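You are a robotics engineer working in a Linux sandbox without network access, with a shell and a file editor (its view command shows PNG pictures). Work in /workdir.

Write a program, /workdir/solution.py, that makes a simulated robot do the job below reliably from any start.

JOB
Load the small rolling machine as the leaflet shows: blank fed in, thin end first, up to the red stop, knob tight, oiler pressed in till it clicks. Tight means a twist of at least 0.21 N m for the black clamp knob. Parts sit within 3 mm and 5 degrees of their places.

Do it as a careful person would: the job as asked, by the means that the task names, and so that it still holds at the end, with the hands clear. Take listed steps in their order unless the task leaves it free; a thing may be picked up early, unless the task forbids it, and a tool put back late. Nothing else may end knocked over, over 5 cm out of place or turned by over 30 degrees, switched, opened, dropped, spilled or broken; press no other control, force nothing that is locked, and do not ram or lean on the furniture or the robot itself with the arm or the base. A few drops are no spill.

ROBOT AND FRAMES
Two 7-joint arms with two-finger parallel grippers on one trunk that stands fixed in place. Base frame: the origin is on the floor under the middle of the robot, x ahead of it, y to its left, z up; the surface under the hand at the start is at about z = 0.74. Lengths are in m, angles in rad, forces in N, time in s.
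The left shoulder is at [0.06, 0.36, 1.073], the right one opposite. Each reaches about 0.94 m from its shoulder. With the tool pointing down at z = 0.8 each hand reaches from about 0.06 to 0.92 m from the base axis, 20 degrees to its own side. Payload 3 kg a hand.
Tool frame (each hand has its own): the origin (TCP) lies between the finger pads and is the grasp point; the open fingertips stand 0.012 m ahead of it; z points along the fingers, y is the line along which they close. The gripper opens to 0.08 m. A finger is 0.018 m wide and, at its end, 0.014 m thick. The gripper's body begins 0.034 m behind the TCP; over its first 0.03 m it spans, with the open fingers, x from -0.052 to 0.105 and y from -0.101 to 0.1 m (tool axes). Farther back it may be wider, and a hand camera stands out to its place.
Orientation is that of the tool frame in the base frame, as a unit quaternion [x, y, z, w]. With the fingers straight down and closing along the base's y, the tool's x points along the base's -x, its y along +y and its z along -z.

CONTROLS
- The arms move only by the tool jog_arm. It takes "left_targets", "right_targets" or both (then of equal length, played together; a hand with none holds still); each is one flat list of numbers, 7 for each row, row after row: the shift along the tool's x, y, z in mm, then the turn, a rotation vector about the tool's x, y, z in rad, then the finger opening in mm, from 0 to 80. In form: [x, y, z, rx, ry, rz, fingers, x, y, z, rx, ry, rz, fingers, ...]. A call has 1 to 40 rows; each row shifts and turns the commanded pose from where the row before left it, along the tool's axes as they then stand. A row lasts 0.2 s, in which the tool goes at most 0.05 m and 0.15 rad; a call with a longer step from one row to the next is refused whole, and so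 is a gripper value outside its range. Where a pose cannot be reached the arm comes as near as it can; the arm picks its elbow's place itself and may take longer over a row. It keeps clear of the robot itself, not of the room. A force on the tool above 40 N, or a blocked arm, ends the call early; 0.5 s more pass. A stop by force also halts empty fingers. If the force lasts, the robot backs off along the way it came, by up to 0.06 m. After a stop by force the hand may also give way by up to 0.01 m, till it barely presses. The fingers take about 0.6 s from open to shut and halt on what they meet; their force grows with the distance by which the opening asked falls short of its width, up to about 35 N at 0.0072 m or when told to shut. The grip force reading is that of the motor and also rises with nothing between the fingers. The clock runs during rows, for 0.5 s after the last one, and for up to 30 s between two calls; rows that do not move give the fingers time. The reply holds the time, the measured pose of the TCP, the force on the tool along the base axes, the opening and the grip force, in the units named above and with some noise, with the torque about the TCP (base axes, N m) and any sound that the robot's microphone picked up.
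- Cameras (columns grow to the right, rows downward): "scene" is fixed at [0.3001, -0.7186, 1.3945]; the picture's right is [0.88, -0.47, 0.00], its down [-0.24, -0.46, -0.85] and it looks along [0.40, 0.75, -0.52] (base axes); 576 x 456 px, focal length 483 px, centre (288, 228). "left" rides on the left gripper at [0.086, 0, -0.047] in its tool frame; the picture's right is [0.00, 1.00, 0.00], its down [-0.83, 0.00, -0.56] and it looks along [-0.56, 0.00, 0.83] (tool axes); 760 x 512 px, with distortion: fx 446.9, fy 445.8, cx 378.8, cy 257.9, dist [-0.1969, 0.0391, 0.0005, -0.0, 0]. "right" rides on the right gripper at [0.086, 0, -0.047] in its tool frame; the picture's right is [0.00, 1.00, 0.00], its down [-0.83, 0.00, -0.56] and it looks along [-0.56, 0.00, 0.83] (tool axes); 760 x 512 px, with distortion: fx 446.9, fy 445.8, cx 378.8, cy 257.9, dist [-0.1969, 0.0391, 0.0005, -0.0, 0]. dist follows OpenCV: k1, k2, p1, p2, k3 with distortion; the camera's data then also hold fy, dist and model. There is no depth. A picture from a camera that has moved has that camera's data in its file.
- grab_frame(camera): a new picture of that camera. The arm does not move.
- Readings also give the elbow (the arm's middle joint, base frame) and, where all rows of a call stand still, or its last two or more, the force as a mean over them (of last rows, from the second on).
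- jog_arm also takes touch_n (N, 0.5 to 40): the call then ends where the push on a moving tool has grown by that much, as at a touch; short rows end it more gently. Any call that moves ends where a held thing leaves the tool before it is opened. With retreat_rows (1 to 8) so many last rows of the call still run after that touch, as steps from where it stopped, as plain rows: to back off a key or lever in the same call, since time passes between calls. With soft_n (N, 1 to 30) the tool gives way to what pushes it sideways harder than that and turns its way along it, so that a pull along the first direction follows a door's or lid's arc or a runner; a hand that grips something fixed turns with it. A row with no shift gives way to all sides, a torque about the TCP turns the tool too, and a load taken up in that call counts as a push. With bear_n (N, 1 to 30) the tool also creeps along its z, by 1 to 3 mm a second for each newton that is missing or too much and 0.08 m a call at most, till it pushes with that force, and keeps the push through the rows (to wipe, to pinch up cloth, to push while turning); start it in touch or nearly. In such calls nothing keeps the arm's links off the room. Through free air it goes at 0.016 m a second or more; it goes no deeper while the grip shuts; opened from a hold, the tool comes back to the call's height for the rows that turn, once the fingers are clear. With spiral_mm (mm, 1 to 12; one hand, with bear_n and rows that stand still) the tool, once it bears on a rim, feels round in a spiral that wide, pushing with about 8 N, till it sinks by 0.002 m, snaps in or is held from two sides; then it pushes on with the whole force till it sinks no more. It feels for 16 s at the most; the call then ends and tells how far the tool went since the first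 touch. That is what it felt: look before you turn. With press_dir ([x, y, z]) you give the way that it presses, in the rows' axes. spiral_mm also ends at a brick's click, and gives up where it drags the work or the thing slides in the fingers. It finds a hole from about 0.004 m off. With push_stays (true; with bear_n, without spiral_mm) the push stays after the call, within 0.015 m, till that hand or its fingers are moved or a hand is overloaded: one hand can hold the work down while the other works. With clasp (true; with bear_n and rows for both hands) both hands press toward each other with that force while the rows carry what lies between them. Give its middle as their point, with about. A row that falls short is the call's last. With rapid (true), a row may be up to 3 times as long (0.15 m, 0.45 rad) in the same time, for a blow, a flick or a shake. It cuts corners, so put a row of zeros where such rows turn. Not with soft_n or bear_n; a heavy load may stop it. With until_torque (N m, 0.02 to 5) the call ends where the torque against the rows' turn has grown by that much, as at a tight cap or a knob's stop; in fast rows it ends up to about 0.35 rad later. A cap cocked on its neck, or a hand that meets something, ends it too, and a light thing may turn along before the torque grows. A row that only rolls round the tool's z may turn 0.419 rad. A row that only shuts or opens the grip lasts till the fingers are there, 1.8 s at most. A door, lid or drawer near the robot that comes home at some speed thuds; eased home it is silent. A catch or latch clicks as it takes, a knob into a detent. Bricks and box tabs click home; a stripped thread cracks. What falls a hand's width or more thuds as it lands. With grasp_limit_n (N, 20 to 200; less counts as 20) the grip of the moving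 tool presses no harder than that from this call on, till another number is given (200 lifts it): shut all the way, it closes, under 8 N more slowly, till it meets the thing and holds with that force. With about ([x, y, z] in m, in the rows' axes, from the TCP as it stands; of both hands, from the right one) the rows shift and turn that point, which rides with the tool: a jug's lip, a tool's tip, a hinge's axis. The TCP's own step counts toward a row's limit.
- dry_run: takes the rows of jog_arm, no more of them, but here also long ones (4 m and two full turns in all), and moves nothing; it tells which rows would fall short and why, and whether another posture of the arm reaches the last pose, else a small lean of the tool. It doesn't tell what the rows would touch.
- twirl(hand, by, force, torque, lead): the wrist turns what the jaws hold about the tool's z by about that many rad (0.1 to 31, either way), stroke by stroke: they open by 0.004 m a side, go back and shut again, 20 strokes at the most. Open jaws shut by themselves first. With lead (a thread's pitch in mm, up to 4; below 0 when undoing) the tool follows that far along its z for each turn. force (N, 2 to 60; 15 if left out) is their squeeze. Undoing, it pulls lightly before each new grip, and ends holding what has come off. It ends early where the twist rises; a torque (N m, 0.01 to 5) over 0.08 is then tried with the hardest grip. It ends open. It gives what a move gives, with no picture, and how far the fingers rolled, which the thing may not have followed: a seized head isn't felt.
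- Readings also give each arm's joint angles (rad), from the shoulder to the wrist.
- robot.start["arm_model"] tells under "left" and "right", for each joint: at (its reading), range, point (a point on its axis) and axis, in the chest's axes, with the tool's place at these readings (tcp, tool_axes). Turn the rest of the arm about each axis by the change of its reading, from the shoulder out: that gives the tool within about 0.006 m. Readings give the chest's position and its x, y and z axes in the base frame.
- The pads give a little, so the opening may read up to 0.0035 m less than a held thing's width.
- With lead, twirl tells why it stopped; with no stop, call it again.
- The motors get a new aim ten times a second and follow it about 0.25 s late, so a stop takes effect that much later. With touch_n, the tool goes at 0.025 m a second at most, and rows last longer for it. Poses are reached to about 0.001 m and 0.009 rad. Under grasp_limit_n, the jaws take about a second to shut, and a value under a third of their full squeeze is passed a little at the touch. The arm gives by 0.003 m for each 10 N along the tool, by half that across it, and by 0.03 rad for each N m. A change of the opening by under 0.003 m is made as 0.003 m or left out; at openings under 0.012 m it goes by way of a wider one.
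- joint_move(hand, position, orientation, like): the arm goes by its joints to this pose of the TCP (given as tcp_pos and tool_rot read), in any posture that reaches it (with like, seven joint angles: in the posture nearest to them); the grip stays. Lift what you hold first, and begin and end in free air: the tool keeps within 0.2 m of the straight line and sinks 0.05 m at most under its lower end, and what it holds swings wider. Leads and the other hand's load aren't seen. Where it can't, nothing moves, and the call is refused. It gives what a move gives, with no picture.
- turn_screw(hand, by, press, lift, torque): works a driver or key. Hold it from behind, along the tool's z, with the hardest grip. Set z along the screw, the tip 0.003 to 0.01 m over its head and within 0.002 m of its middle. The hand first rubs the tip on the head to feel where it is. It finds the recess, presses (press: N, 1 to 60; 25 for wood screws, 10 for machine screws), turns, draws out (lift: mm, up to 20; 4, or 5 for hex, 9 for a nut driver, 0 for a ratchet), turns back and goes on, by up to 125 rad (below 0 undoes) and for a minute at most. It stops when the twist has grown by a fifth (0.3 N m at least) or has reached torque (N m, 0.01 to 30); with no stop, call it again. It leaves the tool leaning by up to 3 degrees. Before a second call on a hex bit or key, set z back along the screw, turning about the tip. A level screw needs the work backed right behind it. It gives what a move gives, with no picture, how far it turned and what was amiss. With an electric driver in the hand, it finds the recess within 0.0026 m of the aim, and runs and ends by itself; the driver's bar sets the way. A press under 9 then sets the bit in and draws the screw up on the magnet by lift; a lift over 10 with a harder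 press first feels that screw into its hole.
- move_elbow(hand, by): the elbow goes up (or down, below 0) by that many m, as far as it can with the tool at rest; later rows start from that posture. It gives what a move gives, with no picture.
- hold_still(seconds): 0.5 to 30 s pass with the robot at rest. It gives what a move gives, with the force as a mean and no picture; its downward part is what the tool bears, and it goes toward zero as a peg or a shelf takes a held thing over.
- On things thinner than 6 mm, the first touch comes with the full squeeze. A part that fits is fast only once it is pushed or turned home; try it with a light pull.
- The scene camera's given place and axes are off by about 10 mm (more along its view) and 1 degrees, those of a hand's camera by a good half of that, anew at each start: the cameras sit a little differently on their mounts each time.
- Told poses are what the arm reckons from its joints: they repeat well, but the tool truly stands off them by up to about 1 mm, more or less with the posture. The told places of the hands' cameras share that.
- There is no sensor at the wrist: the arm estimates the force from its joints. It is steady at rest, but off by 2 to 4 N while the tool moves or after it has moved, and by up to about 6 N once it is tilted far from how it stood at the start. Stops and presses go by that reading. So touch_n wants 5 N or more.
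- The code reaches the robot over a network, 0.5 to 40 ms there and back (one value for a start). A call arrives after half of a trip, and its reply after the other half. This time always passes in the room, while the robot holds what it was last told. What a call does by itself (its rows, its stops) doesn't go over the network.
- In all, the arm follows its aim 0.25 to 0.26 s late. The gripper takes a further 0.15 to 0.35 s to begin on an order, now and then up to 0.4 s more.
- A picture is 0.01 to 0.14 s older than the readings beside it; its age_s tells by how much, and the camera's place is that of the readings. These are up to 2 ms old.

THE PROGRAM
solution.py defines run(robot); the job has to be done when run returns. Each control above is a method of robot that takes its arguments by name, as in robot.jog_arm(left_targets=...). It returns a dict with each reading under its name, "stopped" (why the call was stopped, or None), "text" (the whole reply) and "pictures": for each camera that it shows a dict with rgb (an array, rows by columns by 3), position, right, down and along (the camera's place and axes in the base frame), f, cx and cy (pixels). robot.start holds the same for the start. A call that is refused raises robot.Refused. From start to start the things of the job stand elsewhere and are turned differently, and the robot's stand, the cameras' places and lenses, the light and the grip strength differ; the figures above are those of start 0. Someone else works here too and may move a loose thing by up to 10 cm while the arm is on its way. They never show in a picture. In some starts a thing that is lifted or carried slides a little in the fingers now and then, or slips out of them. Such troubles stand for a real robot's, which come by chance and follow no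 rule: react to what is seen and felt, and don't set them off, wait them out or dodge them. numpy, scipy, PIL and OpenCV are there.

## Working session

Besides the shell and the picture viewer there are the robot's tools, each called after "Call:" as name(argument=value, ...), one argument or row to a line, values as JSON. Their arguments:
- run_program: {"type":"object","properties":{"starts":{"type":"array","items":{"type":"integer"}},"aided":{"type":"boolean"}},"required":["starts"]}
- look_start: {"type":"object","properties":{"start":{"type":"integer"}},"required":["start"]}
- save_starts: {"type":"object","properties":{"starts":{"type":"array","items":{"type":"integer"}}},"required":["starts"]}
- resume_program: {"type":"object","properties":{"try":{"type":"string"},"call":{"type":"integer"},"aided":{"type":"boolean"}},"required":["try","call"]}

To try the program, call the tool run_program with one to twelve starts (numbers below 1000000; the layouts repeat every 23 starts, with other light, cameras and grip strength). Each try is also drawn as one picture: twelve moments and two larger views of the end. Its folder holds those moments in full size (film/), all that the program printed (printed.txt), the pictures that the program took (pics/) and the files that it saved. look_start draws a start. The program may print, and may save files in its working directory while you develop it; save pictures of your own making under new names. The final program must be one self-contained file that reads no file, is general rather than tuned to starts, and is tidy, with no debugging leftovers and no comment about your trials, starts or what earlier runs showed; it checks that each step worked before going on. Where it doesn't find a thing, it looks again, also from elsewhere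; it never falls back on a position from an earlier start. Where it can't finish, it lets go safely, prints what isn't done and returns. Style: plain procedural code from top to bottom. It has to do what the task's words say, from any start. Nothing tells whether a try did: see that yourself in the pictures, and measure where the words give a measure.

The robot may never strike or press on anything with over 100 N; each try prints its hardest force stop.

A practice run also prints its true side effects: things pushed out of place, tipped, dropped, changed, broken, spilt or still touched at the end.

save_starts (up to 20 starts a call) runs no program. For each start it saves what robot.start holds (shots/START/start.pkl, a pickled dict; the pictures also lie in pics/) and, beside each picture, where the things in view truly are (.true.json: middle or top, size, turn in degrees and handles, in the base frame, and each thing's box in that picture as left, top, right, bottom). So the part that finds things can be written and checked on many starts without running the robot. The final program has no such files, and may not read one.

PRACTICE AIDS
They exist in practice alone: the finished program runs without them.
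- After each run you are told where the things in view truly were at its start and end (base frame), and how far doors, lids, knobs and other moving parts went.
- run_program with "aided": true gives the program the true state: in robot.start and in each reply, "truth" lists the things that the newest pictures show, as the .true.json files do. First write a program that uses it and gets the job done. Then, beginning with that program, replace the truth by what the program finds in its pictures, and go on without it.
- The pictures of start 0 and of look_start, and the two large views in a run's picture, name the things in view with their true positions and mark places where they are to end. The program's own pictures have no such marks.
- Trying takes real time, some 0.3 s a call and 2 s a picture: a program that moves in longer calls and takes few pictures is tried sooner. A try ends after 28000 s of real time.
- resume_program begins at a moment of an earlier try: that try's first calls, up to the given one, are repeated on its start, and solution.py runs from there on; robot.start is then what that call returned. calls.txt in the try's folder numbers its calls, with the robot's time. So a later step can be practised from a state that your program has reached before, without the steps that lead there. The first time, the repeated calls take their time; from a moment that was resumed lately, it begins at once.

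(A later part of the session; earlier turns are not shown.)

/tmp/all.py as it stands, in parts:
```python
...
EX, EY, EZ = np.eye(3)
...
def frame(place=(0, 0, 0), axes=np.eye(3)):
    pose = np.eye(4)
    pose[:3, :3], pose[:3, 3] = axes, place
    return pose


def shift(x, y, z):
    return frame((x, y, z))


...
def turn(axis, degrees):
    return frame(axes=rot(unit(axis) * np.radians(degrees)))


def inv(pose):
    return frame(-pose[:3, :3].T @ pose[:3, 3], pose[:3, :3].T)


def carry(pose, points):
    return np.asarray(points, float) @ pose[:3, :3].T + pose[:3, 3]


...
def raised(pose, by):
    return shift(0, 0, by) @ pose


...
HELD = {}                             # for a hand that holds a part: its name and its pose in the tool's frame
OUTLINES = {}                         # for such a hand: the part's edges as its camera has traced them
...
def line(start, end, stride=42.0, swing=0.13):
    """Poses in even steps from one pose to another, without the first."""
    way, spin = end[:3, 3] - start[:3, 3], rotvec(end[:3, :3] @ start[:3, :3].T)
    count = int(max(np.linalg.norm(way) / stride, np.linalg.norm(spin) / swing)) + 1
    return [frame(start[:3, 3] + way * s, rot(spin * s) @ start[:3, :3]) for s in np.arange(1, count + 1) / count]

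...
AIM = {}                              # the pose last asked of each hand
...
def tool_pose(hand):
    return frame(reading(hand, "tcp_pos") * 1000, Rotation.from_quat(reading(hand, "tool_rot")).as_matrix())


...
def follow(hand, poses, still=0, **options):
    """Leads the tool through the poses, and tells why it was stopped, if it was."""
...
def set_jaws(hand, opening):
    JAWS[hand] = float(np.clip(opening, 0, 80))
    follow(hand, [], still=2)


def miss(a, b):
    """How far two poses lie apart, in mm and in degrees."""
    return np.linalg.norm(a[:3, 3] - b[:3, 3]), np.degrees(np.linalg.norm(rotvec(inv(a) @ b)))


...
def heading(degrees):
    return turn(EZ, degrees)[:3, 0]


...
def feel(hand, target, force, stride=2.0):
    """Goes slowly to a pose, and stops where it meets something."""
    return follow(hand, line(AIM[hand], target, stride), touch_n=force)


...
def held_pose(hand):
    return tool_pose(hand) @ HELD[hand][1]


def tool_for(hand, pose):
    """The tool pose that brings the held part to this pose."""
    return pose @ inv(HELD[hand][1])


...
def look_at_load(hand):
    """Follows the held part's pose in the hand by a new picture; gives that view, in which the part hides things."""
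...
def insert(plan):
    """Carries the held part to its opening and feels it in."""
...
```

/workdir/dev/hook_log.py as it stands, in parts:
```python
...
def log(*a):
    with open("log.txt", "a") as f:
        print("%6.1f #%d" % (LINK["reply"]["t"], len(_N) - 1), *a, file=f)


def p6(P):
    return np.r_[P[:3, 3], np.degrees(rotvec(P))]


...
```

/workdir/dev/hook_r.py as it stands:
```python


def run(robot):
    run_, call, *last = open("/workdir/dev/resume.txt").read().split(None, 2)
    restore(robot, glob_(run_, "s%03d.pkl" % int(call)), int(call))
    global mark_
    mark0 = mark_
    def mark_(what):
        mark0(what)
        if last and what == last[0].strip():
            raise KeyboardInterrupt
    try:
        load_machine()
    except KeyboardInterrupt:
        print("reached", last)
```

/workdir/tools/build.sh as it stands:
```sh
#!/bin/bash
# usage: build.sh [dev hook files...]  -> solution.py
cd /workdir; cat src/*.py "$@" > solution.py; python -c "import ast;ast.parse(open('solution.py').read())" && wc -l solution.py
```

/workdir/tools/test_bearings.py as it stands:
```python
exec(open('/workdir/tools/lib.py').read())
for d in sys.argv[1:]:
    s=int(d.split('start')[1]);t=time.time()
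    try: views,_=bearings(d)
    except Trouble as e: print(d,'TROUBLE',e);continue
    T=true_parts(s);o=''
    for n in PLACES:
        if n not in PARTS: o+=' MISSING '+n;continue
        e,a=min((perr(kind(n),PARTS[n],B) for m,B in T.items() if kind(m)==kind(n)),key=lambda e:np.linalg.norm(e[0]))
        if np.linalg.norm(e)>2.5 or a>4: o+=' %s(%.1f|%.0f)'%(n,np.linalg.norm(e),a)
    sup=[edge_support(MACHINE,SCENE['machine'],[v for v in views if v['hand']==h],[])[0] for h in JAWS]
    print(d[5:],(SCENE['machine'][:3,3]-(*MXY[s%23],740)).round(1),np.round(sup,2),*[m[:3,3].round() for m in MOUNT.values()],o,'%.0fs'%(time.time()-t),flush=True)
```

```bash
cd /workdir && (timeout 300 python tools/test_bearings.py runs/059_start99 > /tmp/tb.txt 2>&1 &) ; tools/lg 059_start93 "===== pusher" 170 | head -90 | cut -c1-150
```

```text
 316.8 #179 ===== pusher call 179
 316.8 #179 plan pusher via None pusher right direct 4.4 detour inf
 325.1 #181 again pusher 0.91 [680.68 -99.89 739.69 -0. -0.01 -176.95] [0.58 0.01]
 327.2 #183 again pusher 0.89 [680.58 -99.8 739.72 -0.03 0.02 -177.02] [0.13 0.07]
 330.7 #186 down None [0.58 0.09 0.53 0.03 0.03 0.11] [-0.1 0.5 2.6]
 332.1 #187 grip 36.0 36 27.3 [-0.4 0.3 2.9]
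 332.1 #188 in hand pusher False 0.90 [-0.12 -0.04 -0.14 0.01 -0. 0.03]
 335.2 #191 in hand pusher True 0.95 [-0.03 0.01 -0.02 0.02 -0.01 -0.]
 342.1 #193 in hand pusher True 0.91 [-0. -0.03 0.06 0.01 -0. 0.01]
 342.1 #193 machine [0.42 0.26 -0.09] [0.01 0. -0.03]
 342.1 #193 off [23.61 0.16]
 345.3 #197 in hand pusher True 0.89 [0.02 -0. 0. 0. -0. 0.]
 345.3 #197 machine [0.35 0.42 -0.07] [0. 0. 0.01]
 345.3 #197 off [0.77 0.1]
 348.2 #199 peck [0 0] False in 9.8 [-0.48 -0.16 66.16 -0.15 0.07 0.05] [-0.1 -2.3 -2.7]
 353.9 #202 peck [0 0] True in 1.0 [-0.59 -0.15 4.98 -0.03 0.18 0.06] [-1.2 -2.6 -1.4]
 356.1 #203 rub [-0.51 0.02 4.9 0.13 0.3 -0.5]
 358.2 #204 rub [0.51 0.03 4.36 0.07 0.07 0.19]
 360.3 #205 rub [0.56 0.19 4.47 -0.05 -0.39 0.29]
 362.4 #206 rub [0.55 0.42 4.49 -0.04 -0.28 0.18]
 364.6 #207 rub [0.54 0.47 4.49 -0.25 -0.28 -0.07]
 366.7 #208 rub [0.27 0.48 4.23 -0.44 0.42 -0.55]
 368.4 #211 in hand pusher True 0.76 [0.48 -0.14 -0.37 -0.16 0.04 0.09]
 370.9 #213 peck [0 0] True in 1.2 [-0.36 -0. 4.85 -0.2 0.11 -0.15] [0.7 -3.1 -1.5]
 373.1 #214 rub [-0.27 0.19 4.67 0.2 0.22 -0.69]
 375.2 #215 rub [-0.25 0.11 4.73 0.03 -0.01 -0.13]
 377.3 #216 rub [-0.12 0.26 4.86 -0.24 -0.35 0.31]
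 379.4 #217 rub [-0.12 0.66 4.66 -0.21 -0.35 -0.03]
 381.6 #218 rub [-0.05 0.52 4.43 -0.3 -0.01 -0.27]
 383.7 #219 rub [0.03 0.36 4.47 -0.26 0.22 -0.73]
 385.4 #222 in hand pusher True 0.75 [0.13 -0.11 -0.15 -0.13 0.03 0.1]
 388.1 #224 peck [0 0] True in 1.4 [-0.24 0.48 4.59 0.07 0.13 -0.33] [-1.6 -2.2 -2.3]
 390.2 #225 rub [-0.05 0.48 4.41 0.21 0.25 -0.66]
 392.4 #226 rub [-0.2 0.45 4.69 0.17 -0.32 -0.2]
 394.5 #227 rub [-0.11 0.55 4.61 0.14 -0.21 0.14]
 396.6 #228 rub [-0.12 0.65 4.54 0.17 -0.09 -0.2]
 398.8 #229 rub [-0.25 0.63 4.51 -0.06 0.25 -0.22]
 400.9 #230 rub [-0.16 0.39 4.44 -0.23 0.36 -0.82]
 402.5 #233 in hand pusher True 0.77 [-0.04 -0.02 -0.04 0. 0.02 0.02]
 405.2 #235 peck [0 0] True in 1.3 [-0.74 0.52 4.66 -0.17 0.26 -0.25] [-1.4 -3.6 -0.7]
 407.3 #236 rub [-0.54 0.57 4.46 0.22 0.26 -0.68]
 409.5 #237 rub [-0.52 0.32 4.51 -0.05 0.04 -0.24]
 411.6 #238 rub [-0.48 0.36 4.72 -0.1 -0.42 0.33]
 413.7 #239 rub [-0.5 0.62 4.67 -0.05 -0.19 -0.24]
 415.9 #240 rub [-0.42 0.65 4.52 -0.16 0.04 -0.37]
 418.0 #241 rub [-0.44 0.31 4.36 -0.33 0.26 -0.96]
 419.6 #244 in hand pusher True 0.79 [-0.13 0.08 0.27 0.13 0.02 0.01]
 422.3 #246 peck [0 0] True in 0.8 [-0.44 0.67 5.23 -0.07 -0.17 -0.15] [0.1 -1.7 -1.8]
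 424.4 #247 rub [-0.84 0.74 5.23 0.1 -0.17 -0.71]
 426.6 #248 rub [-0.83 0.58 5.11 0.05 -0.29 -0.14]
 428.7 #249 rub [-0.72 0.38 5.08 0.02 -0.4 0.21]
 430.8 #250 rub [0.23 0.49 4.69 -0.29 -0.87 -0.28]
 432.9 #251 rub [0.2 0.6 4.64 -0.17 -0.63 -0.27]
 435.1 #252 rub [0.25 0.36 4.45 -0.27 -0.06 -0.51]
 436.9 #254 TROUBLE the pusher does not go into its place
 436.9 #254 ===== pusher call 254
 442.1 #256 in hand pusher True 0.91 [-0.35 0.1 0.28 0.17 -0.01 -0.05]
 442.1 #256 put back 0 0
 447.4 #258 in hand pusher True 0.92 [0.07 0.05 -0.08 0.02 -0.01 -0.05]
 447.4 #258 machine [0. 0. 0.] [0. 0. 0.]
 447.4 #258 off [25.19 0.36]
 450.6 #262 in hand pusher True 0.92 [0.01 0.01 -0.01 0.01 -0. -0.02]
 450.6 #262 machine [0. 0. 0.] [0. 0. 0.]
 450.6 #262 off [1.15 0.34]
 458.6 #268 again pusher 0.86 [707.53 -562.2 740.01 0.09 0.25 60.08] [0.6 0.24]
 458.6 #268 plan pusher via None pusher right direct 4.5 detour inf
 461.9 #270 again pusher 0.85 [707.68 -562.33 739.6 0.08 0.23 60.21] [0.46 0.13]
 464.0 #272 again pusher 0.78 [707.55 -562.18 739.78 0.08 0.19 60.13] [0.28 0.09]
 467.8 #275 down None [-0.81 0.18 0.5 -0.05 -0.05 0.14] [-2.1 -1.6 0.2]
 469.6 #276 grip 36.0 36 26.8 [-2.1 -1.5 0.4]
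 469.6 #277 in hand pusher False 0.89 [-0.22 -0.05 0.05 0.29 -0.02 -0.07]
 472.7 #280 in hand pusher True 0.97 [-0.01 0. 0.01 -0.01 0. 0.02]
 476.5 #282 in hand pusher True 0.91 [-0.01 -0.01 0.06 -0.04 -0. 0.03]
 476.5 #282 machine [0.11 0.48 -0.08] [0.01 -0. -0.02]
 476.5 #282 off [24.53 0.23]
 479.9 #286 in hand pusher True 0.91 [0. -0. 0.02 -0.01 -0. 0.03]
 479.9 #286 machine [0.48 0.56 -0.24] [0.01 0. -0.]
 479.9 #286 off [0.97 0.21]
 482.7 #288 peck [0 0] False in 10.0 [0.18 0.53 65.97 0.1 0.14 0.11] [-2.7 -1.1 -1.8]
 488.6 #291 peck [0 0] True in 1.0 [0.28 0.63 4.97 0.1 0.14 0.11] [-2.6 -1.3 -1.7]
 490.7 #292 rub [0.08 0.73 4.87 0.46 0.14 -0.09]
 492.9 #293 rub [-0.01 0.55 4.85 0.3 0.03 0.47]
 495.0 #294 rub [0.22 0.85 5. 0.3 -0.2 0.47]
 497.1 #295 rub [-0.09 0.67 5.02 -0.28 -0.09 0.54]
 499.2 #296 rub [-0.22 0.29 0.67 -0.47 0.14 0.06]
 500.7 #298 home False short 0.6 [-3.3 -2.9 5.6]
 500.7 #299 in hand pusher True 0.89 [0.26 0.05 -0.27 -0.14 0. 0.06]
 500.7 #299 left at [-0.43 0.54 0.8 -0.08 0.15 -0.07] [-3.3 -2.9 5.6]
 506.3 #304 watch pusher 0.87 [-0.74 0.37 0.41 -0.07 0.02 -0.13]
 506.3 #304 ===== finish pusher call 304
```

```bash
cd /workdir && tools/lg 059_start96 "===== pusher" 170 | grep -v "in hand" | head -80 | cut -c1-150
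```

```text
 317.6 #184 ===== pusher call 184
 317.6 #184 plan pusher via None pusher right direct 5.4 detour inf
 321.6 #186 again pusher 0.88 [602.48 -190.21 739.81 0.01 -0.02 -118.97] [0.95 0.01]
 321.6 #186 review knob 0.81 [0.9 0.2]
 323.6 #188 again pusher 0.00 [602.48 -190.21 739.8 0.01 -0.02 -118.98] [0.01 0.01]
 323.6 #188 TROUBLE the pusher is no longer where it was
 323.6 #188 ===== pusher call 188
 339.3 #197 review guard 0.55 [0.8 0.1]
 339.3 #197 review oiler 0.41 [0.3 0.2]
 339.3 #197 review knob 0.69 [0.2 0.7]
 339.3 #197 find pusher 0.81 536 [652.55 -191.1 739.79 0.06 -0.03 -128.37]
 339.3 #197 plan pusher via None pusher right direct 5.4 detour inf
 355.9 #199 again pusher 0.90 [653.18 -190.53 739.74 0.05 -0.03 -128.25] [0.87 0.12]
 355.9 #199 review knob 0.79 [0.7 0.]
 358.0 #201 again pusher 0.86 [653.26 -190.52 739.9 0.06 -0.03 -128.1] [0.19 0.15]
 361.6 #204 down None [0.34 -0.41 0.12 -0.02 0.03 -0.05] [-1.6 2. 1.]
 363.5 #205 grip 36.0 36 34.1 [-1.6 1.6 0.8]
 371.8 #211 machine [-0.62 -0.04 -0.65] [-0.01 -0. 0.18]
 371.8 #211 off [24.99 0.22]
 374.9 #215 machine [-0.48 0.25 -0.59] [-0. 0. 0.15]
 374.9 #215 off [0.54 0.32]
 377.8 #217 peck [0 0] False in 10.4 [0.82 -0.13 65.63 -0.26 -0.14 -0.09] [-1. 0.5 -2.4]
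 383.5 #220 peck [0 0] True in 0.7 [0.54 0.07 5.32 -0.26 -0.16 -0.09] [-1.3 1.6 -1.3]
 385.6 #221 rub [0.54 0.81 5.22 0.03 -0.16 -0.39]
 387.7 #222 rub [0.55 0.7 5.1 0.04 -0.28 0.2]
 389.8 #223 rub [0.49 0.53 4.91 -0.15 -0.73 0.63]
 391.9 #224 rub [0.37 0.74 4.95 -0.05 -0.5 0.07]
 394.0 #225 rub [0.45 0.85 5.1 -0.33 -0.28 -0.33]
 396.1 #226 rub [0.72 0.73 5.13 -0.25 -0.14 -0.78]
 399.9 #231 peck [0 0] True in -2.3 [0.27 0.79 8.35 -0.16 0.08 -0.17] [-1.5 1.1 -3.8]
 402.0 #232 rub [0.58 -0.24 5.12 -0.08 -0.03 -0.62]
 406.2 #237 peck [0 0] True in 0.7 [0.58 0.12 5.28 0.17 -0.04 -0.23] [-1. 1.1 -2.7]
 408.3 #238 rub [0.59 0.3 5.28 0.25 -0.04 -0.69]
 410.4 #239 rub [0.48 -0.21 5.18 0.11 -0.04 0.1]
 412.5 #240 rub [0.62 0.34 5.12 0.24 -0.29 0.01]
 414.6 #241 rub [0.62 0.34 5.02 -0.03 -0.28 0.2]
 416.7 #242 rub [0.29 0.9 5.38 -0.02 -0.04 -0.5]
 418.8 #243 rub [0.39 1.16 5.38 -0.01 -0.04 -1.2]
 422.8 #248 peck [0 0] True in 0.6 [0.76 -0.06 5.4 -0. -0.06 -0.14] [0.8 1.8 -2.8]
 424.9 #249 rub [0.66 0.07 5.4 0.06 -0.06 -0.48]
 427.0 #250 rub [0.66 -0.21 5.4 -0.02 -0.06 -0.03]
 429.1 #251 rub [0.5 0.57 5.02 0.03 -0.42 0.33]
 431.2 #252 rub [0.49 0.35 5.05 -0.04 -0.31 0.08]
 433.4 #253 rub [0.46 0.6 5.1 -0.15 -0.06 -0.63]
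 435.5 #254 rub [0.56 0.89 5.2 -0.11 -0.06 -0.86]
 439.5 #259 peck [0 0] True in 0.7 [0.59 -0.1 5.32 -0.08 -0.09 0.18] [-1.1 0. -1.4]
 441.6 #260 rub [0.7 0.43 5.29 -0.02 -0.2 -0.15]
 443.7 #261 rub [0.49 -0.29 5.32 -0.01 -0.09 0.43]
 445.8 #262 rub [0.43 0.43 5.07 -0.05 -0.33 0.66]
 447.9 #263 rub [0.43 0.43 4.97 -0.05 -0.33 0.66]
 450.0 #264 rub [0.6 0.68 5.09 -0.16 -0.2 -0.06]
 452.1 #265 rub [0.5 0.69 5.12 -0.28 -0.09 -0.66]
 453.7 #267 TROUBLE the pusher does not go into its place
 453.7 #267 ===== pusher call 267
 458.9 #269 put back 0 0
 465.9 #271 machine [0. 0. 0.] [0. 0. 0.]
 465.9 #271 off [25.08 0.16]
 469.0 #275 machine [0. 0. 0.] [0. 0. 0.]
 469.0 #275 off [0.84 0.17]
 476.7 #281 again pusher 0.81 [676.63 -420.25 740.37 -0.07 0.15 -119.43] [0.37 0.62]
 476.7 #281 plan pusher via None pusher right direct 5.4 detour inf
 479.2 #283 again pusher 0.88 [676.73 -420.51 740.1 -0.07 0.14 -119.49] [0.39 0.06]
 481.3 #285 again pusher 0.84 [676.7 -420.36 740.2 -0.05 0.11 -119.4] [0.2 0.1]
 485.0 #288 down None [-0.47 -0.4 -0.28 0.01 -0.02 0.15] [0.8 1. 1.3]
 486.8 #289 grip 36.0 36 34.2 [-0.2 0.8 1.2]
 495.3 #295 machine [-0.15 0.56 -0.42] [-0. -0. 0.02]
 495.3 #295 off [23.77 0.07]
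 498.4 #299 machine [-0.25 0.66 -0.39] [-0. 0. 0.03]
 498.4 #299 off [0.7 0.07]
 501.2 #301 peck [0 0] False in 9.7 [0.12 -0.14 66.31 0.04 -0.05 -0.03] [-0.7 0.7 -2.5]
 506.7 #304 peck [0 0] True in 1.0 [0.22 -0.14 5.01 0.04 -0.05 -0.03] [-2.8 2.3 -2.3]
 508.8 #305 rub [0.22 -0.12 5.01 -0.01 -0.05 -0.38]
 510.9 #306 rub [0.27 -0.08 4.84 0.02 -0.41 0.09]
 513.0 #307 rub [-0.14 0.12 4.94 0.04 -0.41 0.67]
 515.1 #308 rub [0.07 0.1 4.82 -0.04 -0.53 0.42]
 517.2 #309 rub [-0.98 0.18 0.61 -0.39 -0.05 -0.22]
 518.6 #311 home False short 0.5 [-1.7 -2.3 5.1]
 518.6 #312 left at [-0.91 0.2 0.67 -0.16 0.06 -0.17] [-1.7 -2.3 5.1]
 523.9 #317 watch pusher 0.90 [-0.27 0.17 0.08 -0.08 -0.17 0.08]
 523.9 #317 ===== finish pusher call 317
```

```bash
cd /workdir && cat /tmp/tb.txt; cat tools/pecks.py; python tools/pecks.py 059; python tools/pecks.py 058;  python tools/pecks.py 056; grep -h TROUBLE runs/05[689]*/log.txt runs/049*/log.txt | sed 's/.*TROUBLE//' | sort | uniq -c | sort -rn
```

```text
059_start99 [ 0.5 -0.2  0.3] [0.88 0.87] [-1.  1.  9.] [-4. -4.  2.]  47s
import sys,glob,re
for d in sorted(sum([glob.glob(f'/workdir/runs/{r}*/log.txt') for r in sys.argv[1:]],[])):
    cur=None;out=[];seq=[]
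    for l in open(d):
        m=re.search(r'in hand (.*?) \d',l)
        if m: cur=m[1]
        m=re.search(r'peck .* in (-?[\d.]+)',l)
        if m: seq.append(m[1])
        if seq and ('left at' in l or 'TROUBLE' in l):
            out.append(cur.split()[-1]+':'+','.join(seq if len(seq)<14 else seq[:8]+['..%d..'%len(seq)]+seq[-3:])+('!' if 'TROUBLE' in l else ''));seq=[]
    print(d.split('/')[-2],' '.join(out))
059_start100 True:4.8 True:0.7 True:9.0 True:8.4 True:10.1,1.7 True:1.4,5.4
059_start93 True:1.6 True:5.4 True:7.7 True:8.6 True:9.8,1.0,1.2,1.4,1.3,0.8! True:10.0,1.0 True:5.7
059_start94 True:1.9 True:5.6 True:7.6 True:8.7 True:10.6,0.7 True:0.1,-0.2,-1.0,1.1,1.0,-1.0,0.3,-0.9,5.5
059_start95 True:4.7 True:1.5 True:9.1 True:3.1,3.4,2.8,3.8,2.7,2.6,3.4,2.7,3.1,3.0,2.7,5.0,2.4! True:9.8 True:10.9,2.0,1.9 True:6.2
059_start96 True:1.7 True:5.1 True:8.2 True:9.5 True:10.4,0.7,-2.3,0.7,0.6,0.7! True:9.7,1.0 True:4.6
059_start97 True:5.1 True:5.6 True:8.0 True:9.3 True:10.4,6.0 True:5.4
059_start98 True:5.9 True:6.1 True:7.6 True:8.9 True:10.9,1.2,1.3 True:1.5,5.3
059_start99 
058_start85 True:5.4 True:5.2 True:8.3 True:3.2,8.4 True:9.8,1.1 True:5.4
058_start86 True:6.1 True:5.2 True:8.2 True:4.8,9.7 True:10.3,1.4 True:5.3
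058_start87 True:3.5 True:2.4 True:7.9 True:8.0 True:10.0,5.6 True:5.2
058_start88 True:5.2 True:5.0 True:8.3 True:8.5 True:10.3,2.0 True:5.4
058_start89 
058_start90 
058_start91 True:5.0 True:6.0 True:-0.3,8.0 True:4.1,2.8,2.8,9.3 True:9.7,4.9 True:5.2
058_start92 True:5.4 True:5.6 True:8.2 True:8.7 True:10.1,2.2 True:5.2
056_start77 True:4.8 True:5.9 True:8.2 True:14.3 True:9.9,1.9 True:5.7
056_start78 True:5.5 True:5.7 True:7.9 True:15.7 True:5.5,-2.4,-2.2,-0.5,-1.5,0.2,-0.2,5.5,-0.6,0.0,10.1! True:10.6,1.3 True:5.4
056_start79 True:5.6 True:5.0 True:8.6 True:11.2,7.4,2.8,13.0,3.2,2.1,2.0,1.6,..37..,3.2,0.0,0.4! True:14.8 True:11.0,5.4 True:5.6
056_start80 True:5.7 True:5.2 True:7.8 True:16.0 True:9.5,1.7,5.3 True:5.1
056_start81 True:5.8 True:5.0 True:8.5 True:15.4 True:10.3,1.8 True:5.2
056_start82 True:1.9 True:5.5 True:7.5 True:15.0 True:10.3,5.8 True:5.4
056_start83 True:5.4 True:1.8 True:8.6 True:14.6 True:10.1,1.2 True:5.0
056_start84 True:5.5 True:5.5 True:7.9 True:14.7 True:10.6,2.2 True:5.7
     17  there is no place to put the oiler down
     17  there is no place to put the blank down
     16  the knob is not to be seen
     15  the stop is not to be seen
     15  the rear rest is not to be seen
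      7  the bush does not go into its place
      5  the oiler is no longer where it was
      3  the right hand met something on its way down
      3  the pusher is no longer where it was
      3  the guard does not go into its slots
      2  the pusher does not go into its place
      2  the oiler has slipped out of the fingers
      2  the guard is no longer where it was
      2  the guard has slipped out of the fingers
      2  the bush is no longer where it was
      2  the blank is no longer where it was
      1  the right hand was stopped on its way: stopped in row 5 (right hand): the force on the tool passed its limit at 40 N (the readings are from after the stop); the commanded pose is now the measured one
      1  the right hand was stopped on its way: stopped in row 2 (right hand): the force on the tool passed its limit at 40 N (the readings are from after the stop); the commanded pose is now the measured one
      1  the rear rest has slipped out of the fingers
      1  the oiler does not go into its place
      1  the knob is no longer where it was
      1  the knob has slipped out of the fingers
      1  the guard is not where it was left
      1  the guard has slid too far in the fingers
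      1  the bush lies otherwise than it seemed
      1  the bush is not where it was left
      1  the bush has slipped out of the fingers
      1  the bush does not lie as it should
      1  the blank lies otherwise than it seemed
      1  the blank is not yet home
      1  the blank has slipped out of the fingers
      1  the blank has slid too far in the fingers
      1  jog_arm was refused: row 1 steps farther than a row can; nothing moved
```

```bash
cd /workdir && cat > dev/hook_b.py <<'EOF'


def _about(point, change):
    return frame(point) @ change @ frame(-point)


def _patterns(seat):
    foot = seat[:3, 3]; top = foot + EZ * 64; stud = carry(seat, (12, 0, 0))
    def A(k): return frame(heading(40 * k) * (1.3 + k / 24) - EZ * 5) @ _about(foot, turn(EZ, 0.8 * np.sin(1.7 * k)))
    def B(k): return frame(-EZ * 3.5) @ _about(top, turn(heading(50 * k), 1.2 + k / 24)) @ _about(foot, turn(EZ, 0.8 * np.sin(1.7 * k)))
    def C(k): return frame(heading(25 * k) * 0.8 - EZ * 3.5) @ _about(stud, turn(EZ, 2.5 * np.sin(np.pi / 2 * k)))
    def D(k): return frame(heading(137.5 * (k // 4)) * 0.45 * np.sqrt(1 + k // 4) + EZ * (2.5, 2.5, -3.5, -3.5)[k % 4])
    def E(k): return frame(-EZ * 3.5) @ _about(top, turn(heading(35 * k), 1.0 + k / 32)) @ _about(stud, turn(EZ, 2.0 * np.sin(np.pi / 2 * k)))
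    return dict(A=A, B=B, C=C, D=D, E=E)


def put_in(plan):
    hand = plan["hand"]
    insert(plan)
    seat = held_pose(hand); seat_tool = tool_pose(hand)
    rng = np.random.default_rng(5); res = {}
    for trial in range(9):
        e = np.r_[heading(rng.uniform(0, 360))[:2] * rng.uniform(0.7, 1.5), rng.uniform(-0.6, 0.6, 3)]
        for key, pat in _patterns(seat).items():
            follow(hand, line(AIM[hand], tool_pose(hand)) + line(tool_pose(hand), raised(seat_tool, 14), 4), still=1)
            err = shift(e[0], e[1], 0) @ _about(seat[:3, 3], turn(EZ, e[2]) @ turn(EX, e[3]) @ turn(EY, e[4]))
            follow(hand, [err @ raised(seat_tool, 8.5)], still=1)
            feel(hand, err @ raised(seat_tool, 0.5), 6, 2.2)
            n = 0; on_rim = tool_pose(hand); h0 = on_rim[2, 3] - seat_tool[2, 3]
            while tool_pose(hand)[2, 3] - seat_tool[2, 3] > 2.2 and n < 6:
                follow(hand, [pat(k) @ on_rim for k in range(8 * n, 8 * n + 8)]); n += 1
            ok = tool_pose(hand)[2, 3] - seat_tool[2, 3] <= 2.2
            res.setdefault(key, []).append(n if ok else "X")
            log("trial", trial, key, np.round(e, 1), "h0 %.1f" % h0, n, ok, p6(inv(seat) @ held_pose(hand)))
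        print(trial, {k: v[-1] for k, v in res.items()})
    raise KeyboardInterrupt
EOF
echo "059_start96 267 knob" > dev/resume.txt; tools/lg 059_start96 "" 100 | grep "====="; tools/build.sh dev/hook_log.py dev/hook_r.py dev/hook_b.py; echo "059_start96 188 knob" > dev/resume.txt
```

```text
 40.1 #22 ===== front rest call 22
 105.5 #51 ===== finish front rest call 51
 105.5 #51 ===== rear rest call 51
 142.9 #79 ===== finish rear rest call 79
 142.9 #79 ===== stop call 79
 185.2 #105 ===== finish stop call 105
 185.2 #105 ===== bush call 105
 238.6 #139 ===== finish bush call 139
 257.4 #149 ===== blank call 149
 295.4 #173 ===== finish blank call 173
 317.6 #184 ===== pusher call 184
 323.6 #188 ===== pusher call 188
 453.7 #267 ===== pusher call 267
 523.9 #317 ===== finish pusher call 317
 523.9 #317 ===== knob call 317
 564.4 #345 ===== finish knob call 345
 828.3 #479 ===== tight call 479
 830.2 #480 ===== oiler call 480
 868.8 #507 ===== finish oiler call 507
 868.8 #507 ===== guard call 507
 955.3 #561 ===== guard call 561
 970.2 #569 ===== finish guard call 569
2602 solution.py
```

Call:
resume_program(
  try="059_start96",
  call=188,
)

```text
start 96: the program ran to its end; ended at 1666 s after 751 calls; force stops 0; side effects: pusher block is still touched; picture: runs/060_start96/film.png
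truly, at the start (base frame, m): green vee rest middle [0.615, 0.011, 0.769], turned 96.0 degrees; green vee rest middle [0.682, -0.006, 0.769], turned -17.0 degrees; red depth stop middle [0.623, 0.295, 0.796], turned -88.0 degrees; bronze guide bush middle [0.603, 0.123, 0.756], turned -5.0 degrees; short steel blank middle [0.735, -0.07, 0.766], turned -90.0 degrees; blue pusher block middle [0.608, -0.194, 0.774], turned 151.0 degrees; clear die guard middle [0.826, -0.313, 0.803], turned -70.0 degrees; black clamp knob middle [0.601, -0.108, 0.752], turned -7.0 degrees; brass drip oiler middle [0.673, 0.123, 0.752], turned -47.0 degrees
truly, at the end (base frame, m): green vee rest middle [0.835, -0.048, 0.785], turned 90.0 degrees; green vee rest middle [0.835, 0.048, 0.785], turned 90.0 degrees; red depth stop middle [0.835, 0.239, 0.812], turned 90.0 degrees; bronze guide bush middle [0.835, 0.137, 0.81], turned -90.0 degrees; short steel blank middle [0.835, 0.079, 0.81], turned -90.0 degrees; blue pusher block middle [0.846, -0.1, 0.79], turned -91.0 degrees; clear die guard middle [0.826, -0.313, 0.803], turned -70.0 degrees; black clamp knob middle [0.601, -0.108, 0.752], turned -7.0 degrees; brass drip oiler middle [0.673, 0.123, 0.752], turned -47.0 degrees; leaflet middle [1.138, -0.057, 0.873], turned -91.0 degrees
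0 {'A': 5, 'B': 1, 'C': 'X', 'D': 'X', 'E': 1}
1 {'A': 'X', 'B': 1, 'C': 'X', 'D': 2, 'E': 2}
2 {'A': 2, 'B': 0, 'C': 0, 'D': 'X', 'E': 'X'}
3 {'A': 6, 'B': 1, 'C': 5, 'D': 'X', 'E': 1}
4 {'A': 'X', 'B': 1, 'C': 4, 'D': 'X', 'E': 'X'}
5 {'A': 1, 'B': 'X', 'C': 'X', 'D': 'X', 'E': 'X'}
6 {'A': 6, 'B': 'X', 'C': 'X', 'D': 'X', 'E': 'X'}
pusher: the pusher has slipped out of the fingers
0 {'A': 5, 'B': 1, 'C': 'X', 'D': 'X', 'E': 'X'}
1 {'A': 'X', 'B': 'X', 'C': 'X', 'D': 'X', 'E': 'X'}
2 {'A': 5, 'B': 'X', 'C': 1, 'D': 'X', 'E': 'X'}
3 {'A': 5, 'B': 1, 'C': 4, 'D': 'X', 'E': 1}
4 {'A': 'X', 'B': 'X', 'C': 'X', 'D': 'X', 'E': 'X'}
5 {'A': 6, 'B': 'X', 'C': 2, 'D': 'X', 'E': 3}
6 {'A': 6, 'B': 1, 'C': 4, 'D': 'X', 'E': 2}
7 {'A': 'X', 'B': 'X', 'C': 'X', 'D': 'X', 'E': 2}
8 {'A': 4, 'B': 0, 'C': 'X', 'D': 'X', 'E': 3}
reached ['knob\n']
```

```bash
cd /workdir && grep -E "trial|left at|rub|peck" runs/060_start96/log.txt | cut -c1-130
```

```text
 376.4 #217    peck [0 0] False in 9.1 [ 0.29 -0.06 66.94  0.07 -0.06  0.04] [-0.8  0.6 -1.5]
 382.3 #220    peck [0 0] True in 1.0 [ 0.32  0.28  5.02  0.09 -0.19 -0.07] [-1.1  1.3 -2.3]
 384.4 #221    rub [ 0.43  0.34  4.99  0.06 -0.3  -0.54]
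 386.5 #222    rub [-0.36 -0.22  0.47  0.09 -0.42 -0.07]
 387.9 #225    left at [-0.   -0.11  0.4   0.03 -0.3   0.05] [-3.7  0.5  4.7]
 402.7 #233 trial 0 A [ 0.5 -1.3  0.  -0.3 -0.5] h0 4.8 5 True [-0.14  0.65  0.31 -0.53 -0.47 -0.32]
 408.9 #237 trial 0 B [ 0.5 -1.3  0.  -0.3 -0.5] h0 4.8 1 True [ 0.55  0.61  0.32  0.87 -0.45 -0.31]
 425.9 #246 trial 0 C [ 0.5 -1.3  0.  -0.3 -0.5] h0 4.6 6 False [ 1.53  0.22  4.13 -0.06 -0.81 -2.34]
 442.6 #255 trial 0 D [ 0.5 -1.3  0.  -0.3 -0.5] h0 4.4 6 False [ 2.22  0.8   4.33 -0.   -0.81 -0.  ]
 448.4 #259 trial 0 E [ 0.5 -1.3  0.  -0.3 -0.5] h0 4.0 1 True [ 1.47  0.09 -0.38 -0.26 -1.39 -1.21]
 465.3 #268 trial 1 A [-0.8  0.7 -0.5 -0.5  0.6] h0 3.5 6 False [ 0.33  0.27  3.47 -0.54  0.81 -0.91]
 471.1 #272 trial 1 B [-0.8  0.7 -0.5 -0.5  0.6] h0 3.6 1 True [ 1.5   0.28 -0.2   0.57 -0.   -0.6 ]
 487.7 #281 trial 1 C [-0.8  0.7 -0.5 -0.5  0.6] h0 3.7 6 False [ 1.38 -0.02  3.24 -0.71  0.25 -1.29]
 495.9 #286 trial 1 D [-0.8  0.7 -0.5 -0.5  0.6] h0 3.7 2 True [ 1.34  0.19  0.69 -0.73  0.47 -0.48]
 504.3 #291 trial 1 E [-0.8  0.7 -0.5 -0.5  0.6] h0 3.9 2 True [ 0.57 -0.07  0.13 -1.18  1.06 -1.25]
 512.4 #296 trial 2 A [-0.5 -0.7 -0.1  0.6  0.5] h0 4.1 2 True [ 0.06  0.    0.05  0.38  0.25 -0.17]
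 516.5 #299 trial 2 B [-0.5 -0.7 -0.1  0.6  0.5] h0 2.1 0 True [ 0.15  0.11  2.2   0.49  0.47 -0.15]
 520.2 #302 trial 2 C [-0.5 -0.7 -0.1  0.6  0.5] h0 1.2 0 True [ 0.56  0.01  1.28  0.49  0.36 -0.15]
 536.7 #311 trial 2 D [-0.5 -0.7 -0.1  0.6  0.5] h0 6.1 6 False [ 1.66  1.1   4.39  0.38  0.47 -0.17]
 553.1 #320 trial 2 E [-0.5 -0.7 -0.1  0.6  0.5] h0 7.7 6 False [ 0.71 -0.33  4.   -1.44  0.   -1.76]
 569.8 #329 trial 3 A [ 0.6 -0.8 -0.   0.2 -0.5] h0 4.6 6 True [ 2.33  0.76 -0.68 -0.15 -0.34 -0.49]
 576.2 #333 trial 3 B [ 0.6 -0.8 -0.   0.2 -0.5] h0 4.0 1 True [ 2.46  0.68  0.21  1.08 -0.47 -0.16]
 590.8 #341 trial 3 C [ 0.6 -0.8 -0.   0.2 -0.5] h0 3.9 5 True [ 2.98  0.4  -0.63  0.12 -0.58 -1.38]
 607.6 #350 trial 3 D [ 0.6 -0.8 -0.   0.2 -0.5] h0 3.9 6 False [ 3.65  0.88  3.41  0.04 -0.34 -0.23]
 613.4 #354 trial 3 E [ 0.6 -0.8 -0.   0.2 -0.5] h0 3.4 1 True [ 3.3   0.18 -1.3  -0.37 -0.92 -1.23]
 630.0 #363 trial 4 A [-0.9 -0.3  0.5 -0.5  0.2] h0 3.0 6 False [ 2.65  0.15  2.48 -0.52  0.47 -0.32]
 636.3 #367 trial 4 B [-0.9 -0.3  0.5 -0.5  0.2] h0 3.3 1 True [ 3.6   0.7  -0.92  0.38 -0.   -0.17]
 648.7 #374 trial 4 C [-0.9 -0.3  0.5 -0.5  0.2] h0 3.3 4 True [ 2.94  0.23 -0.64 -0.84  0.36 -1.19]
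 665.3 #383 trial 4 D [-0.9 -0.3  0.5 -0.5  0.2] h0 3.3 6 False [ 3.92  0.21  2.88 -0.42  0.    0.39]
 681.5 #392 trial 4 E [-0.9 -0.3  0.5 -0.5  0.2] h0 7.1 6 False [ 4.49 -0.61  3.45 -1.67 -0.69 -1.11]
 687.4 #396 trial 5 A [ 0.6 -0.6  0.5  0.4 -0.6] h0 2.8 1 True [ 4.63  0.3  -1.81  0.11 -0.45  0.02]
 704.1 #405 trial 5 B [ 0.6 -0.6  0.5  0.4 -0.6] h0 5.5 6 False [ 5.39 -0.77  2.97 -1.51 -0.58 -0.03]
 720.4 #414 trial 5 C [ 0.6 -0.6  0.5  0.4 -0.6] h0 8.5 6 False [ 5.9   1.14  4.48  0.41 -0.47 -1.67]
 736.6 #423 trial 5 D [ 0.6 -0.6  0.5  0.4 -0.6] h0 5.9 6 False [ 5.86  0.89  3.68  0.28 -0.45  0.4 ]
 752.8 #432 trial 5 E [ 0.6 -0.6  0.5  0.4 -0.6] h0 9.2 6 False [ 6.38 -0.57  5.51 -1.42 -1.39 -1.18]
 769.0 #441 trial 6 A [-0.2 -0.7  0.  -0.1 -0.4] h0 6.5 6 True [ 5.8   0.4   0.99 -0.28  0.11 -0.4 ]
 785.8 #450 trial 6 B [-0.2 -0.7  0.  -0.1 -0.4] h0 7.2 6 False [ 7.38 -0.95  4.37 -1.84 -0.58 -0.79]
 802.3 #459 trial 6 C [-0.2 -0.7  0.  -0.1 -0.4] h0 6.8 6 False [ 7.43  0.42  3.34 -0.44 -0.11 -2.17]
 818.7 #468 trial 6 D [-0.2 -0.7  0.  -0.1 -0.4] h0 9.6 6 False [ 8.08  0.64  7.27 -0.25 -0.45  0.07]
 835.0 #477 trial 6 E [-0.2 -0.7  0.  -0.1 -0.4] h0 11.3 6 False [ 8.88 -0.63  9.24 -1.53 -1.17 -1.9 ]
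 851.4 #486 trial 7 A [-0.6  1.2 -0.2 -0.4  0.2] h0 10.7 6 False [10.9   0.59  7.65 -0.26 -0.47 -1.21]
 867.9 #495 trial 7 B [-0.6  1.2 -0.2 -0.4  0.2] h0 10.7 6 False [14.36 -0.97  9.04 -1.82 -1.05 -1.6 ]
 884.6 #504 trial 7 C [-0.6  1.2 -0.2 -0.4  0.2] h0 8.7 6 False [14.24 -0.03  5.27  0.13 -0.81 -2.77]
 901.1 #513 trial 7 D [-0.6  1.2 -0.2 -0.4  0.2] h0 14.4 6 False [20.87  0.64 18.03  0.61 -1.39 -0.83]
1008.9 #571    peck [0 0] False in 10.4 [ 0.66 -0.05 65.63 -0.09 -0.04  0.12] [-2.4  1.7 -0.3]
1014.8 #574    peck [0 0] True in 1.0 [ 0.15  0.55  4.96 -0.09  0.08  0.12] [-1.8 -0.6 -1.9]
1016.9 #575    rub [ 0.05  0.55  4.86  0.29  0.08 -0.04]
1019.0 #576    rub [ 0.17  0.77  4.91  0.25 -0.15  0.18]
1021.1 #577    rub [-0.33  0.24  4.81 -0.08 -0.15  0.71]
1023.2 #578    rub [ 0.25  0.36  4.16 -0.13  0.08  0.35]
1025.3 #579    rub [ 0.41  0.44  4.01 -0.2   0.32  0.1 ]
1027.4 #580    rub [ 0.5   0.66  3.91 -0.1   0.32 -0.46]
1031.5 #585    peck [0 0] True in 0.8 [ 0.11  0.75  5.23 -0.1   0.21  0.05] [-0.1 -0.2 -2.4]
1033.6 #586    rub [ 0.32  0.95  5.03  0.17  0.21 -0.14]
1035.8 #587    rub [ 0.35  0.43  4.96  0.07 -0.13  0.43]
1037.9 #588    rub [-0.45  0.3   4.66  0.01 -0.13  0.77]
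1040.0 #589    rub [-0.35  0.27  0.46 -0.29 -0.13  0.48]
1041.4 #592    left at [-0.19  0.41  0.33 -0.02  0.2   0.46] [-0.4 -0.2  4.3]
1056.1 #600 trial 0 A [ 0.5 -1.3  0.  -0.3 -0.5] h0 4.7 5 True [ 0.13 -0.04  0.23 -0.53 -0.33 -0.33]
1062.5 #604 trial 0 B [ 0.5 -1.3  0.  -0.3 -0.5] h0 4.5 1 True [ 1.22 -0.06  0.43  0.66 -0.34 -0.47]
1079.4 #613 trial 0 C [ 0.5 -1.3  0.  -0.3 -0.5] h0 4.1 6 False [ 1.28 -0.38  3.48 -0.31 -0.11 -1.57]
1096.0 #622 trial 0 D [ 0.5 -1.3  0.  -0.3 -0.5] h0 4.6 6 False [ 0.5   0.16  4.68 -0.17 -0.11  0.32]
1112.9 #631 trial 0 E [ 0.5 -1.3  0.  -0.3 -0.5] h0 4.9 6 False [ 1.29 -1.15  3.69 -1.71 -1.15 -1.58]
1129.2 #640 trial 1 A [-0.8  0.7 -0.5 -0.5  0.6] h0 4.2 6 False [ 0.06  0.03  3.62 -0.29  0.95 -0.98]
1145.9 #649 trial 1 B [-0.8  0.7 -0.5 -0.5  0.6] h0 4.2 6 False [-0.32 -2.    4.29 -2.38  0.6  -1.  ]
1162.5 #658 trial 1 C [-0.8  0.7 -0.5 -0.5  0.6] h0 4.1 6 False [-0.39  0.33  4.11 -0.46  0.48 -2.64]
1178.7 #667 trial 1 D [-0.8  0.7 -0.5 -0.5  0.6] h0 4.2 6 False [-0.5   0.01  4.26 -0.5   0.7  -0.44]
1195.0 #676 trial 1 E [-0.8  0.7 -0.5 -0.5  0.6] h0 6.8 6 False [-0.55 -0.96  4.8  -1.69 -0.1  -2.28]
1209.1 #684 trial 2 A [-0.5 -0.7 -0.1  0.6  0.5] h0 5.6 5 True [-1.36 -0.1   0.2  -0.07  0.47 -0.24]
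1225.8 #693 trial 2 B [-0.5 -0.7 -0.1  0.6  0.5] h0 5.5 6 False [-1.99 -1.32  4.93 -1.56  0.48 -0.39]
1232.0 #697 trial 2 C [-0.5 -0.7 -0.1  0.6  0.5] h0 4.5 1 True [-2.28 -0.22  0.52  0.19  0.59 -1.71]
1248.8 #706 trial 2 D [-0.5 -0.7 -0.1  0.6  0.5] h0 4.9 6 False [-1.51  0.18  4.26  0.48  0.71 -0.03]
1265.2 #715 trial 2 E [-0.5 -0.7 -0.1  0.6  0.5] h0 6.2 6 False [-2.53 -0.46  2.7  -1.02  0.01 -1.46]
1279.5 #723 trial 3 A [ 0.6 -0.8 -0.   0.2 -0.5] h0 5.0 5 True [-1.52 -0.37  0.62 -0.28 -0.81 -0.4 ]
1285.5 #727 trial 3 B [ 0.6 -0.8 -0.   0.2 -0.5] h0 5.2 1 True [-1.43  0.03  1.55  1.02 -0.7  -0.52]
1298.4 #734 trial 3 C [ 0.6 -0.8 -0.   0.2 -0.5] h0 6.9 4 True [-0.96 -0.25  1.58  0.07 -0.56 -1.73]
1315.5 #743 trial 3 D [ 0.6 -0.8 -0.   0.2 -0.5] h0 8.8 6 False [-0.69 -0.46  5.02 -0.1  -0.34 -0.13]
1321.2 #747 trial 3 E [ 0.6 -0.8 -0.   0.2 -0.5] h0 5.2 1 True [-1.51 -0.5   0.78 -0.18 -1.03 -1.66]
1337.9 #756 trial 4 A [-0.9 -0.3  0.5 -0.5  0.2] h0 4.9 6 False [-1.35 -0.8   4.54 -0.99  0.14 -0.29]
1354.5 #765 trial 4 B [-0.9 -0.3  0.5 -0.5  0.2] h0 5.0 6 False [-1.23 -1.69  4.75 -2.3   0.02 -0.17]
1371.0 #774 trial 4 C [-0.9 -0.3  0.5 -0.5  0.2] h0 4.2 6 False [-2.27 -0.13  4.35 -0.7   0.25 -1.98]
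1387.6 #783 trial 4 D [-0.9 -0.3  0.5 -0.5  0.2] h0 4.5 6 False [-2.25 -0.63  4.35 -0.66  0.25  0.46]
1404.3 #792 trial 4 E [-0.9 -0.3  0.5 -0.5  0.2] h0 4.3 6 False [-1.16 -1.38  3.47 -2.06 -0.79 -1.53]
1420.9 #801 trial 5 A [ 0.6 -0.6  0.5  0.4 -0.6] h0 4.3 6 True [-1.    0.05 -0.4  -0.09  0.   -0.13]
1437.4 #810 trial 5 B [ 0.6 -0.6  0.5  0.4 -0.6] h0 4.4 6 False [-1.61 -1.53  3.58 -1.79 -0.21 -0.43]
1445.4 #815 trial 5 C [ 0.6 -0.6  0.5  0.4 -0.6] h0 3.6 2 True [-1.38 -0.65  0.2  -0.31 -0.45 -1.57]
1462.2 #824 trial 5 D [ 0.6 -0.6  0.5  0.4 -0.6] h0 3.6 6 False [-1.17  0.23  3.6  -0.04 -0.45  0.22]
1472.3 #830 trial 5 E [ 0.6 -0.6  0.5  0.4 -0.6] h0 3.4 3 True [-2.48 -0.18 -0.58 -0.28  0.59 -1.68]
1488.8 #839 trial 6 A [-0.2 -0.7  0.  -0.1 -0.4] h0 3.4 6 True [-1.41 -0.33 -0.89 -0.88  0.01 -0.97]
1494.8 #843 trial 6 B [-0.2 -0.7  0.  -0.1 -0.4] h0 3.5 1 True [-1.28 -0.11 -1.05  0.45 -1.15 -0.62]
1507.3 #850 trial 6 C [-0.2 -0.7  0.  -0.1 -0.4] h0 3.5 4 True [-1.05 -0.24 -0.72 -0.85 -0.58 -1.78]
1524.3 #859 trial 6 D [-0.2 -0.7  0.  -0.1 -0.4] h0 3.5 6 False [-1.49  0.29  3.25 -0.19 -0.22 -0.27]
1532.4 #864 trial 6 E [-0.2 -0.7  0.  -0.1 -0.4] h0 3.4 2 True [-2.57 -0.31  0.08 -1.11  0.37 -1.59]
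1548.8 #873 trial 7 A [-0.6  1.2 -0.2 -0.4  0.2] h0 7.6 6 False [-2.06 -0.13  2.45 -0.72  0.25 -1.17]
1565.1 #882 trial 7 B [-0.6  1.2 -0.2 -0.4  0.2] h0 8.1 6 False [-1.45 -2.12  4.43 -2.57 -0.09 -1.27]
1581.4 #891 trial 7 C [-0.6  1.2 -0.2 -0.4  0.2] h0 6.4 6 False [-1.94 -0.33  4.   -0.96  0.01 -1.8 ]
1597.6 #900 trial 7 D [-0.6  1.2 -0.2 -0.4  0.2] h0 8.5 6 False [-1.35 -0.34  5.28 -0.75 -0.58 -0.37]
1606.2 #905 trial 7 E [-0.6  1.2 -0.2 -0.4  0.2] h0 5.1 2 True [-1.72 -0.69  1.18 -1.21 -0.1  -1.73]
1618.5 #912 trial 8 A [-1.3  0.4 -0.3 -0.2  0.4] h0 6.1 4 True [-1.77 -0.27  1.4  -0.39 -0.45 -0.42]
1622.4 #915 trial 8 B [-1.3  0.4 -0.3 -0.2  0.4] h0 0.9 0 True [-1.7  -0.17  0.87 -0.28 -0.11 -0.4 ]
1639.0 #924 trial 8 C [-1.3  0.4 -0.3 -0.2  0.4] h0 6.3 6 False [-2.2  -0.42  3.53 -0.74 -0.33 -1.76]
1655.6 #933 trial 8 D [-1.3  0.4 -0.3 -0.2  0.4] h0 5.3 6 False [-2.19 -1.22  5.4  -0.41 -0.45 -0.31]
1665.8 #939 trial 8 E [-1.3  0.4 -0.3 -0.2  0.4] h0 5.0 3 True [-3.19 -0.18  1.92 -0.13  0.59 -1.88]
```

```bash
cd /workdir && cat > dev/hook_b.py <<'EOF'


def _about(point, change):
    return frame(point) @ change @ frame(-point)


def _patterns(seat):
    foot = seat[:3, 3]; top = foot + EZ * 64; stud = carry(seat, (12, 0, 0))
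    def B(k): return frame(-EZ * 2.5) @ _about(top, turn(heading(50 * k), 1.2)) @ _about(foot, turn(EZ, 0.8 * np.sin(1.7 * k)))
    def G(k): return frame(-EZ * 1.2) @ _about(top, turn(heading(50 * k), 1.2)) @ _about(foot, turn(EZ, 0.8 * np.sin(1.7 * k)))
    return dict(F=None, B=B, G=G)


def put_in(plan):
    hand = plan["hand"]
    insert(plan)
    seat = held_pose(hand)
    rng = np.random.default_rng(5); res = {}
    def height(): return held_pose(hand)[2, 3] - seat[2, 3]
    for trial in range(12):
        e = np.r_[heading(rng.uniform(0, 360))[:2] * rng.uniform(0.5, 1.3), rng.uniform(-0.6, 0.6, 3)]
        for key, pat in _patterns(seat).items():
            follow(hand, line(AIM[hand], tool_pose(hand)) + line(tool_pose(hand), tool_for(hand, raised(seat, 14)), 4), still=1)
            look_at_load(hand)
            err = shift(e[0], e[1], 0) @ _about(seat[:3, 3], turn(EZ, e[2]) @ turn(EX, e[3]) @ turn(EY, e[4]))
            follow(hand, line(AIM[hand], tool_for(hand, err @ raised(seat, 8.5))), still=1)
            feel(hand, tool_for(hand, err @ raised(seat, 0.5)), 6, 2.2)
            n = 0; on_rim = tool_pose(hand); h0 = height()
            while height() > 2.2 and n < 3:
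                if pat: follow(hand, [pat(k) @ on_rim for k in range(8 * n, 8 * n + 8)])
                else:
                    follow(hand, line(AIM[hand], tool_pose(hand)))
                    held = HELD.pop(hand); set_jaws(hand, plan["width"] + 6); set_jaws(hand, 0); HELD[hand] = held
                    look_at_load(hand)
                    log("   regrip", p6(inv(seat) @ held_pose(hand)))
                    if height() > 2.2: feel(hand, raised(tool_pose(hand), -height()), 6, 2.2)
                n += 1
            ok = height() <= 2.2
            res.setdefault(key, []).append(n if ok else "X")
            log("trial", trial, key, np.round(e, 1), "h0 %.1f" % h0, n, ok, p6(inv(seat) @ held_pose(hand)))
            drift = inv(plan["in_hand"]) @ HELD[hand][1]
            if ok and max(miss(plan["in_hand"], HELD[hand][1])) > 1.5:
                follow(hand, line(AIM[hand], tool_pose(hand)))
                name = HELD.pop(hand)[0]; set_jaws(hand, plan["width"] + 10)
                follow(hand, line(AIM[hand], seat @ inv(plan["in_hand"])), still=1); set_jaws(hand, 0)
                HELD[hand] = name, inv(tool_pose(hand)) @ seat; OUTLINES.pop(hand, None); look_at_load(hand)
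        print(trial, {k: v[-1] for k, v in res.items()})
    raise KeyboardInterrupt
EOF
tools/build.sh dev/hook_log.py dev/hook_r.py dev/hook_b.py
```

```text
2614 solution.py
```

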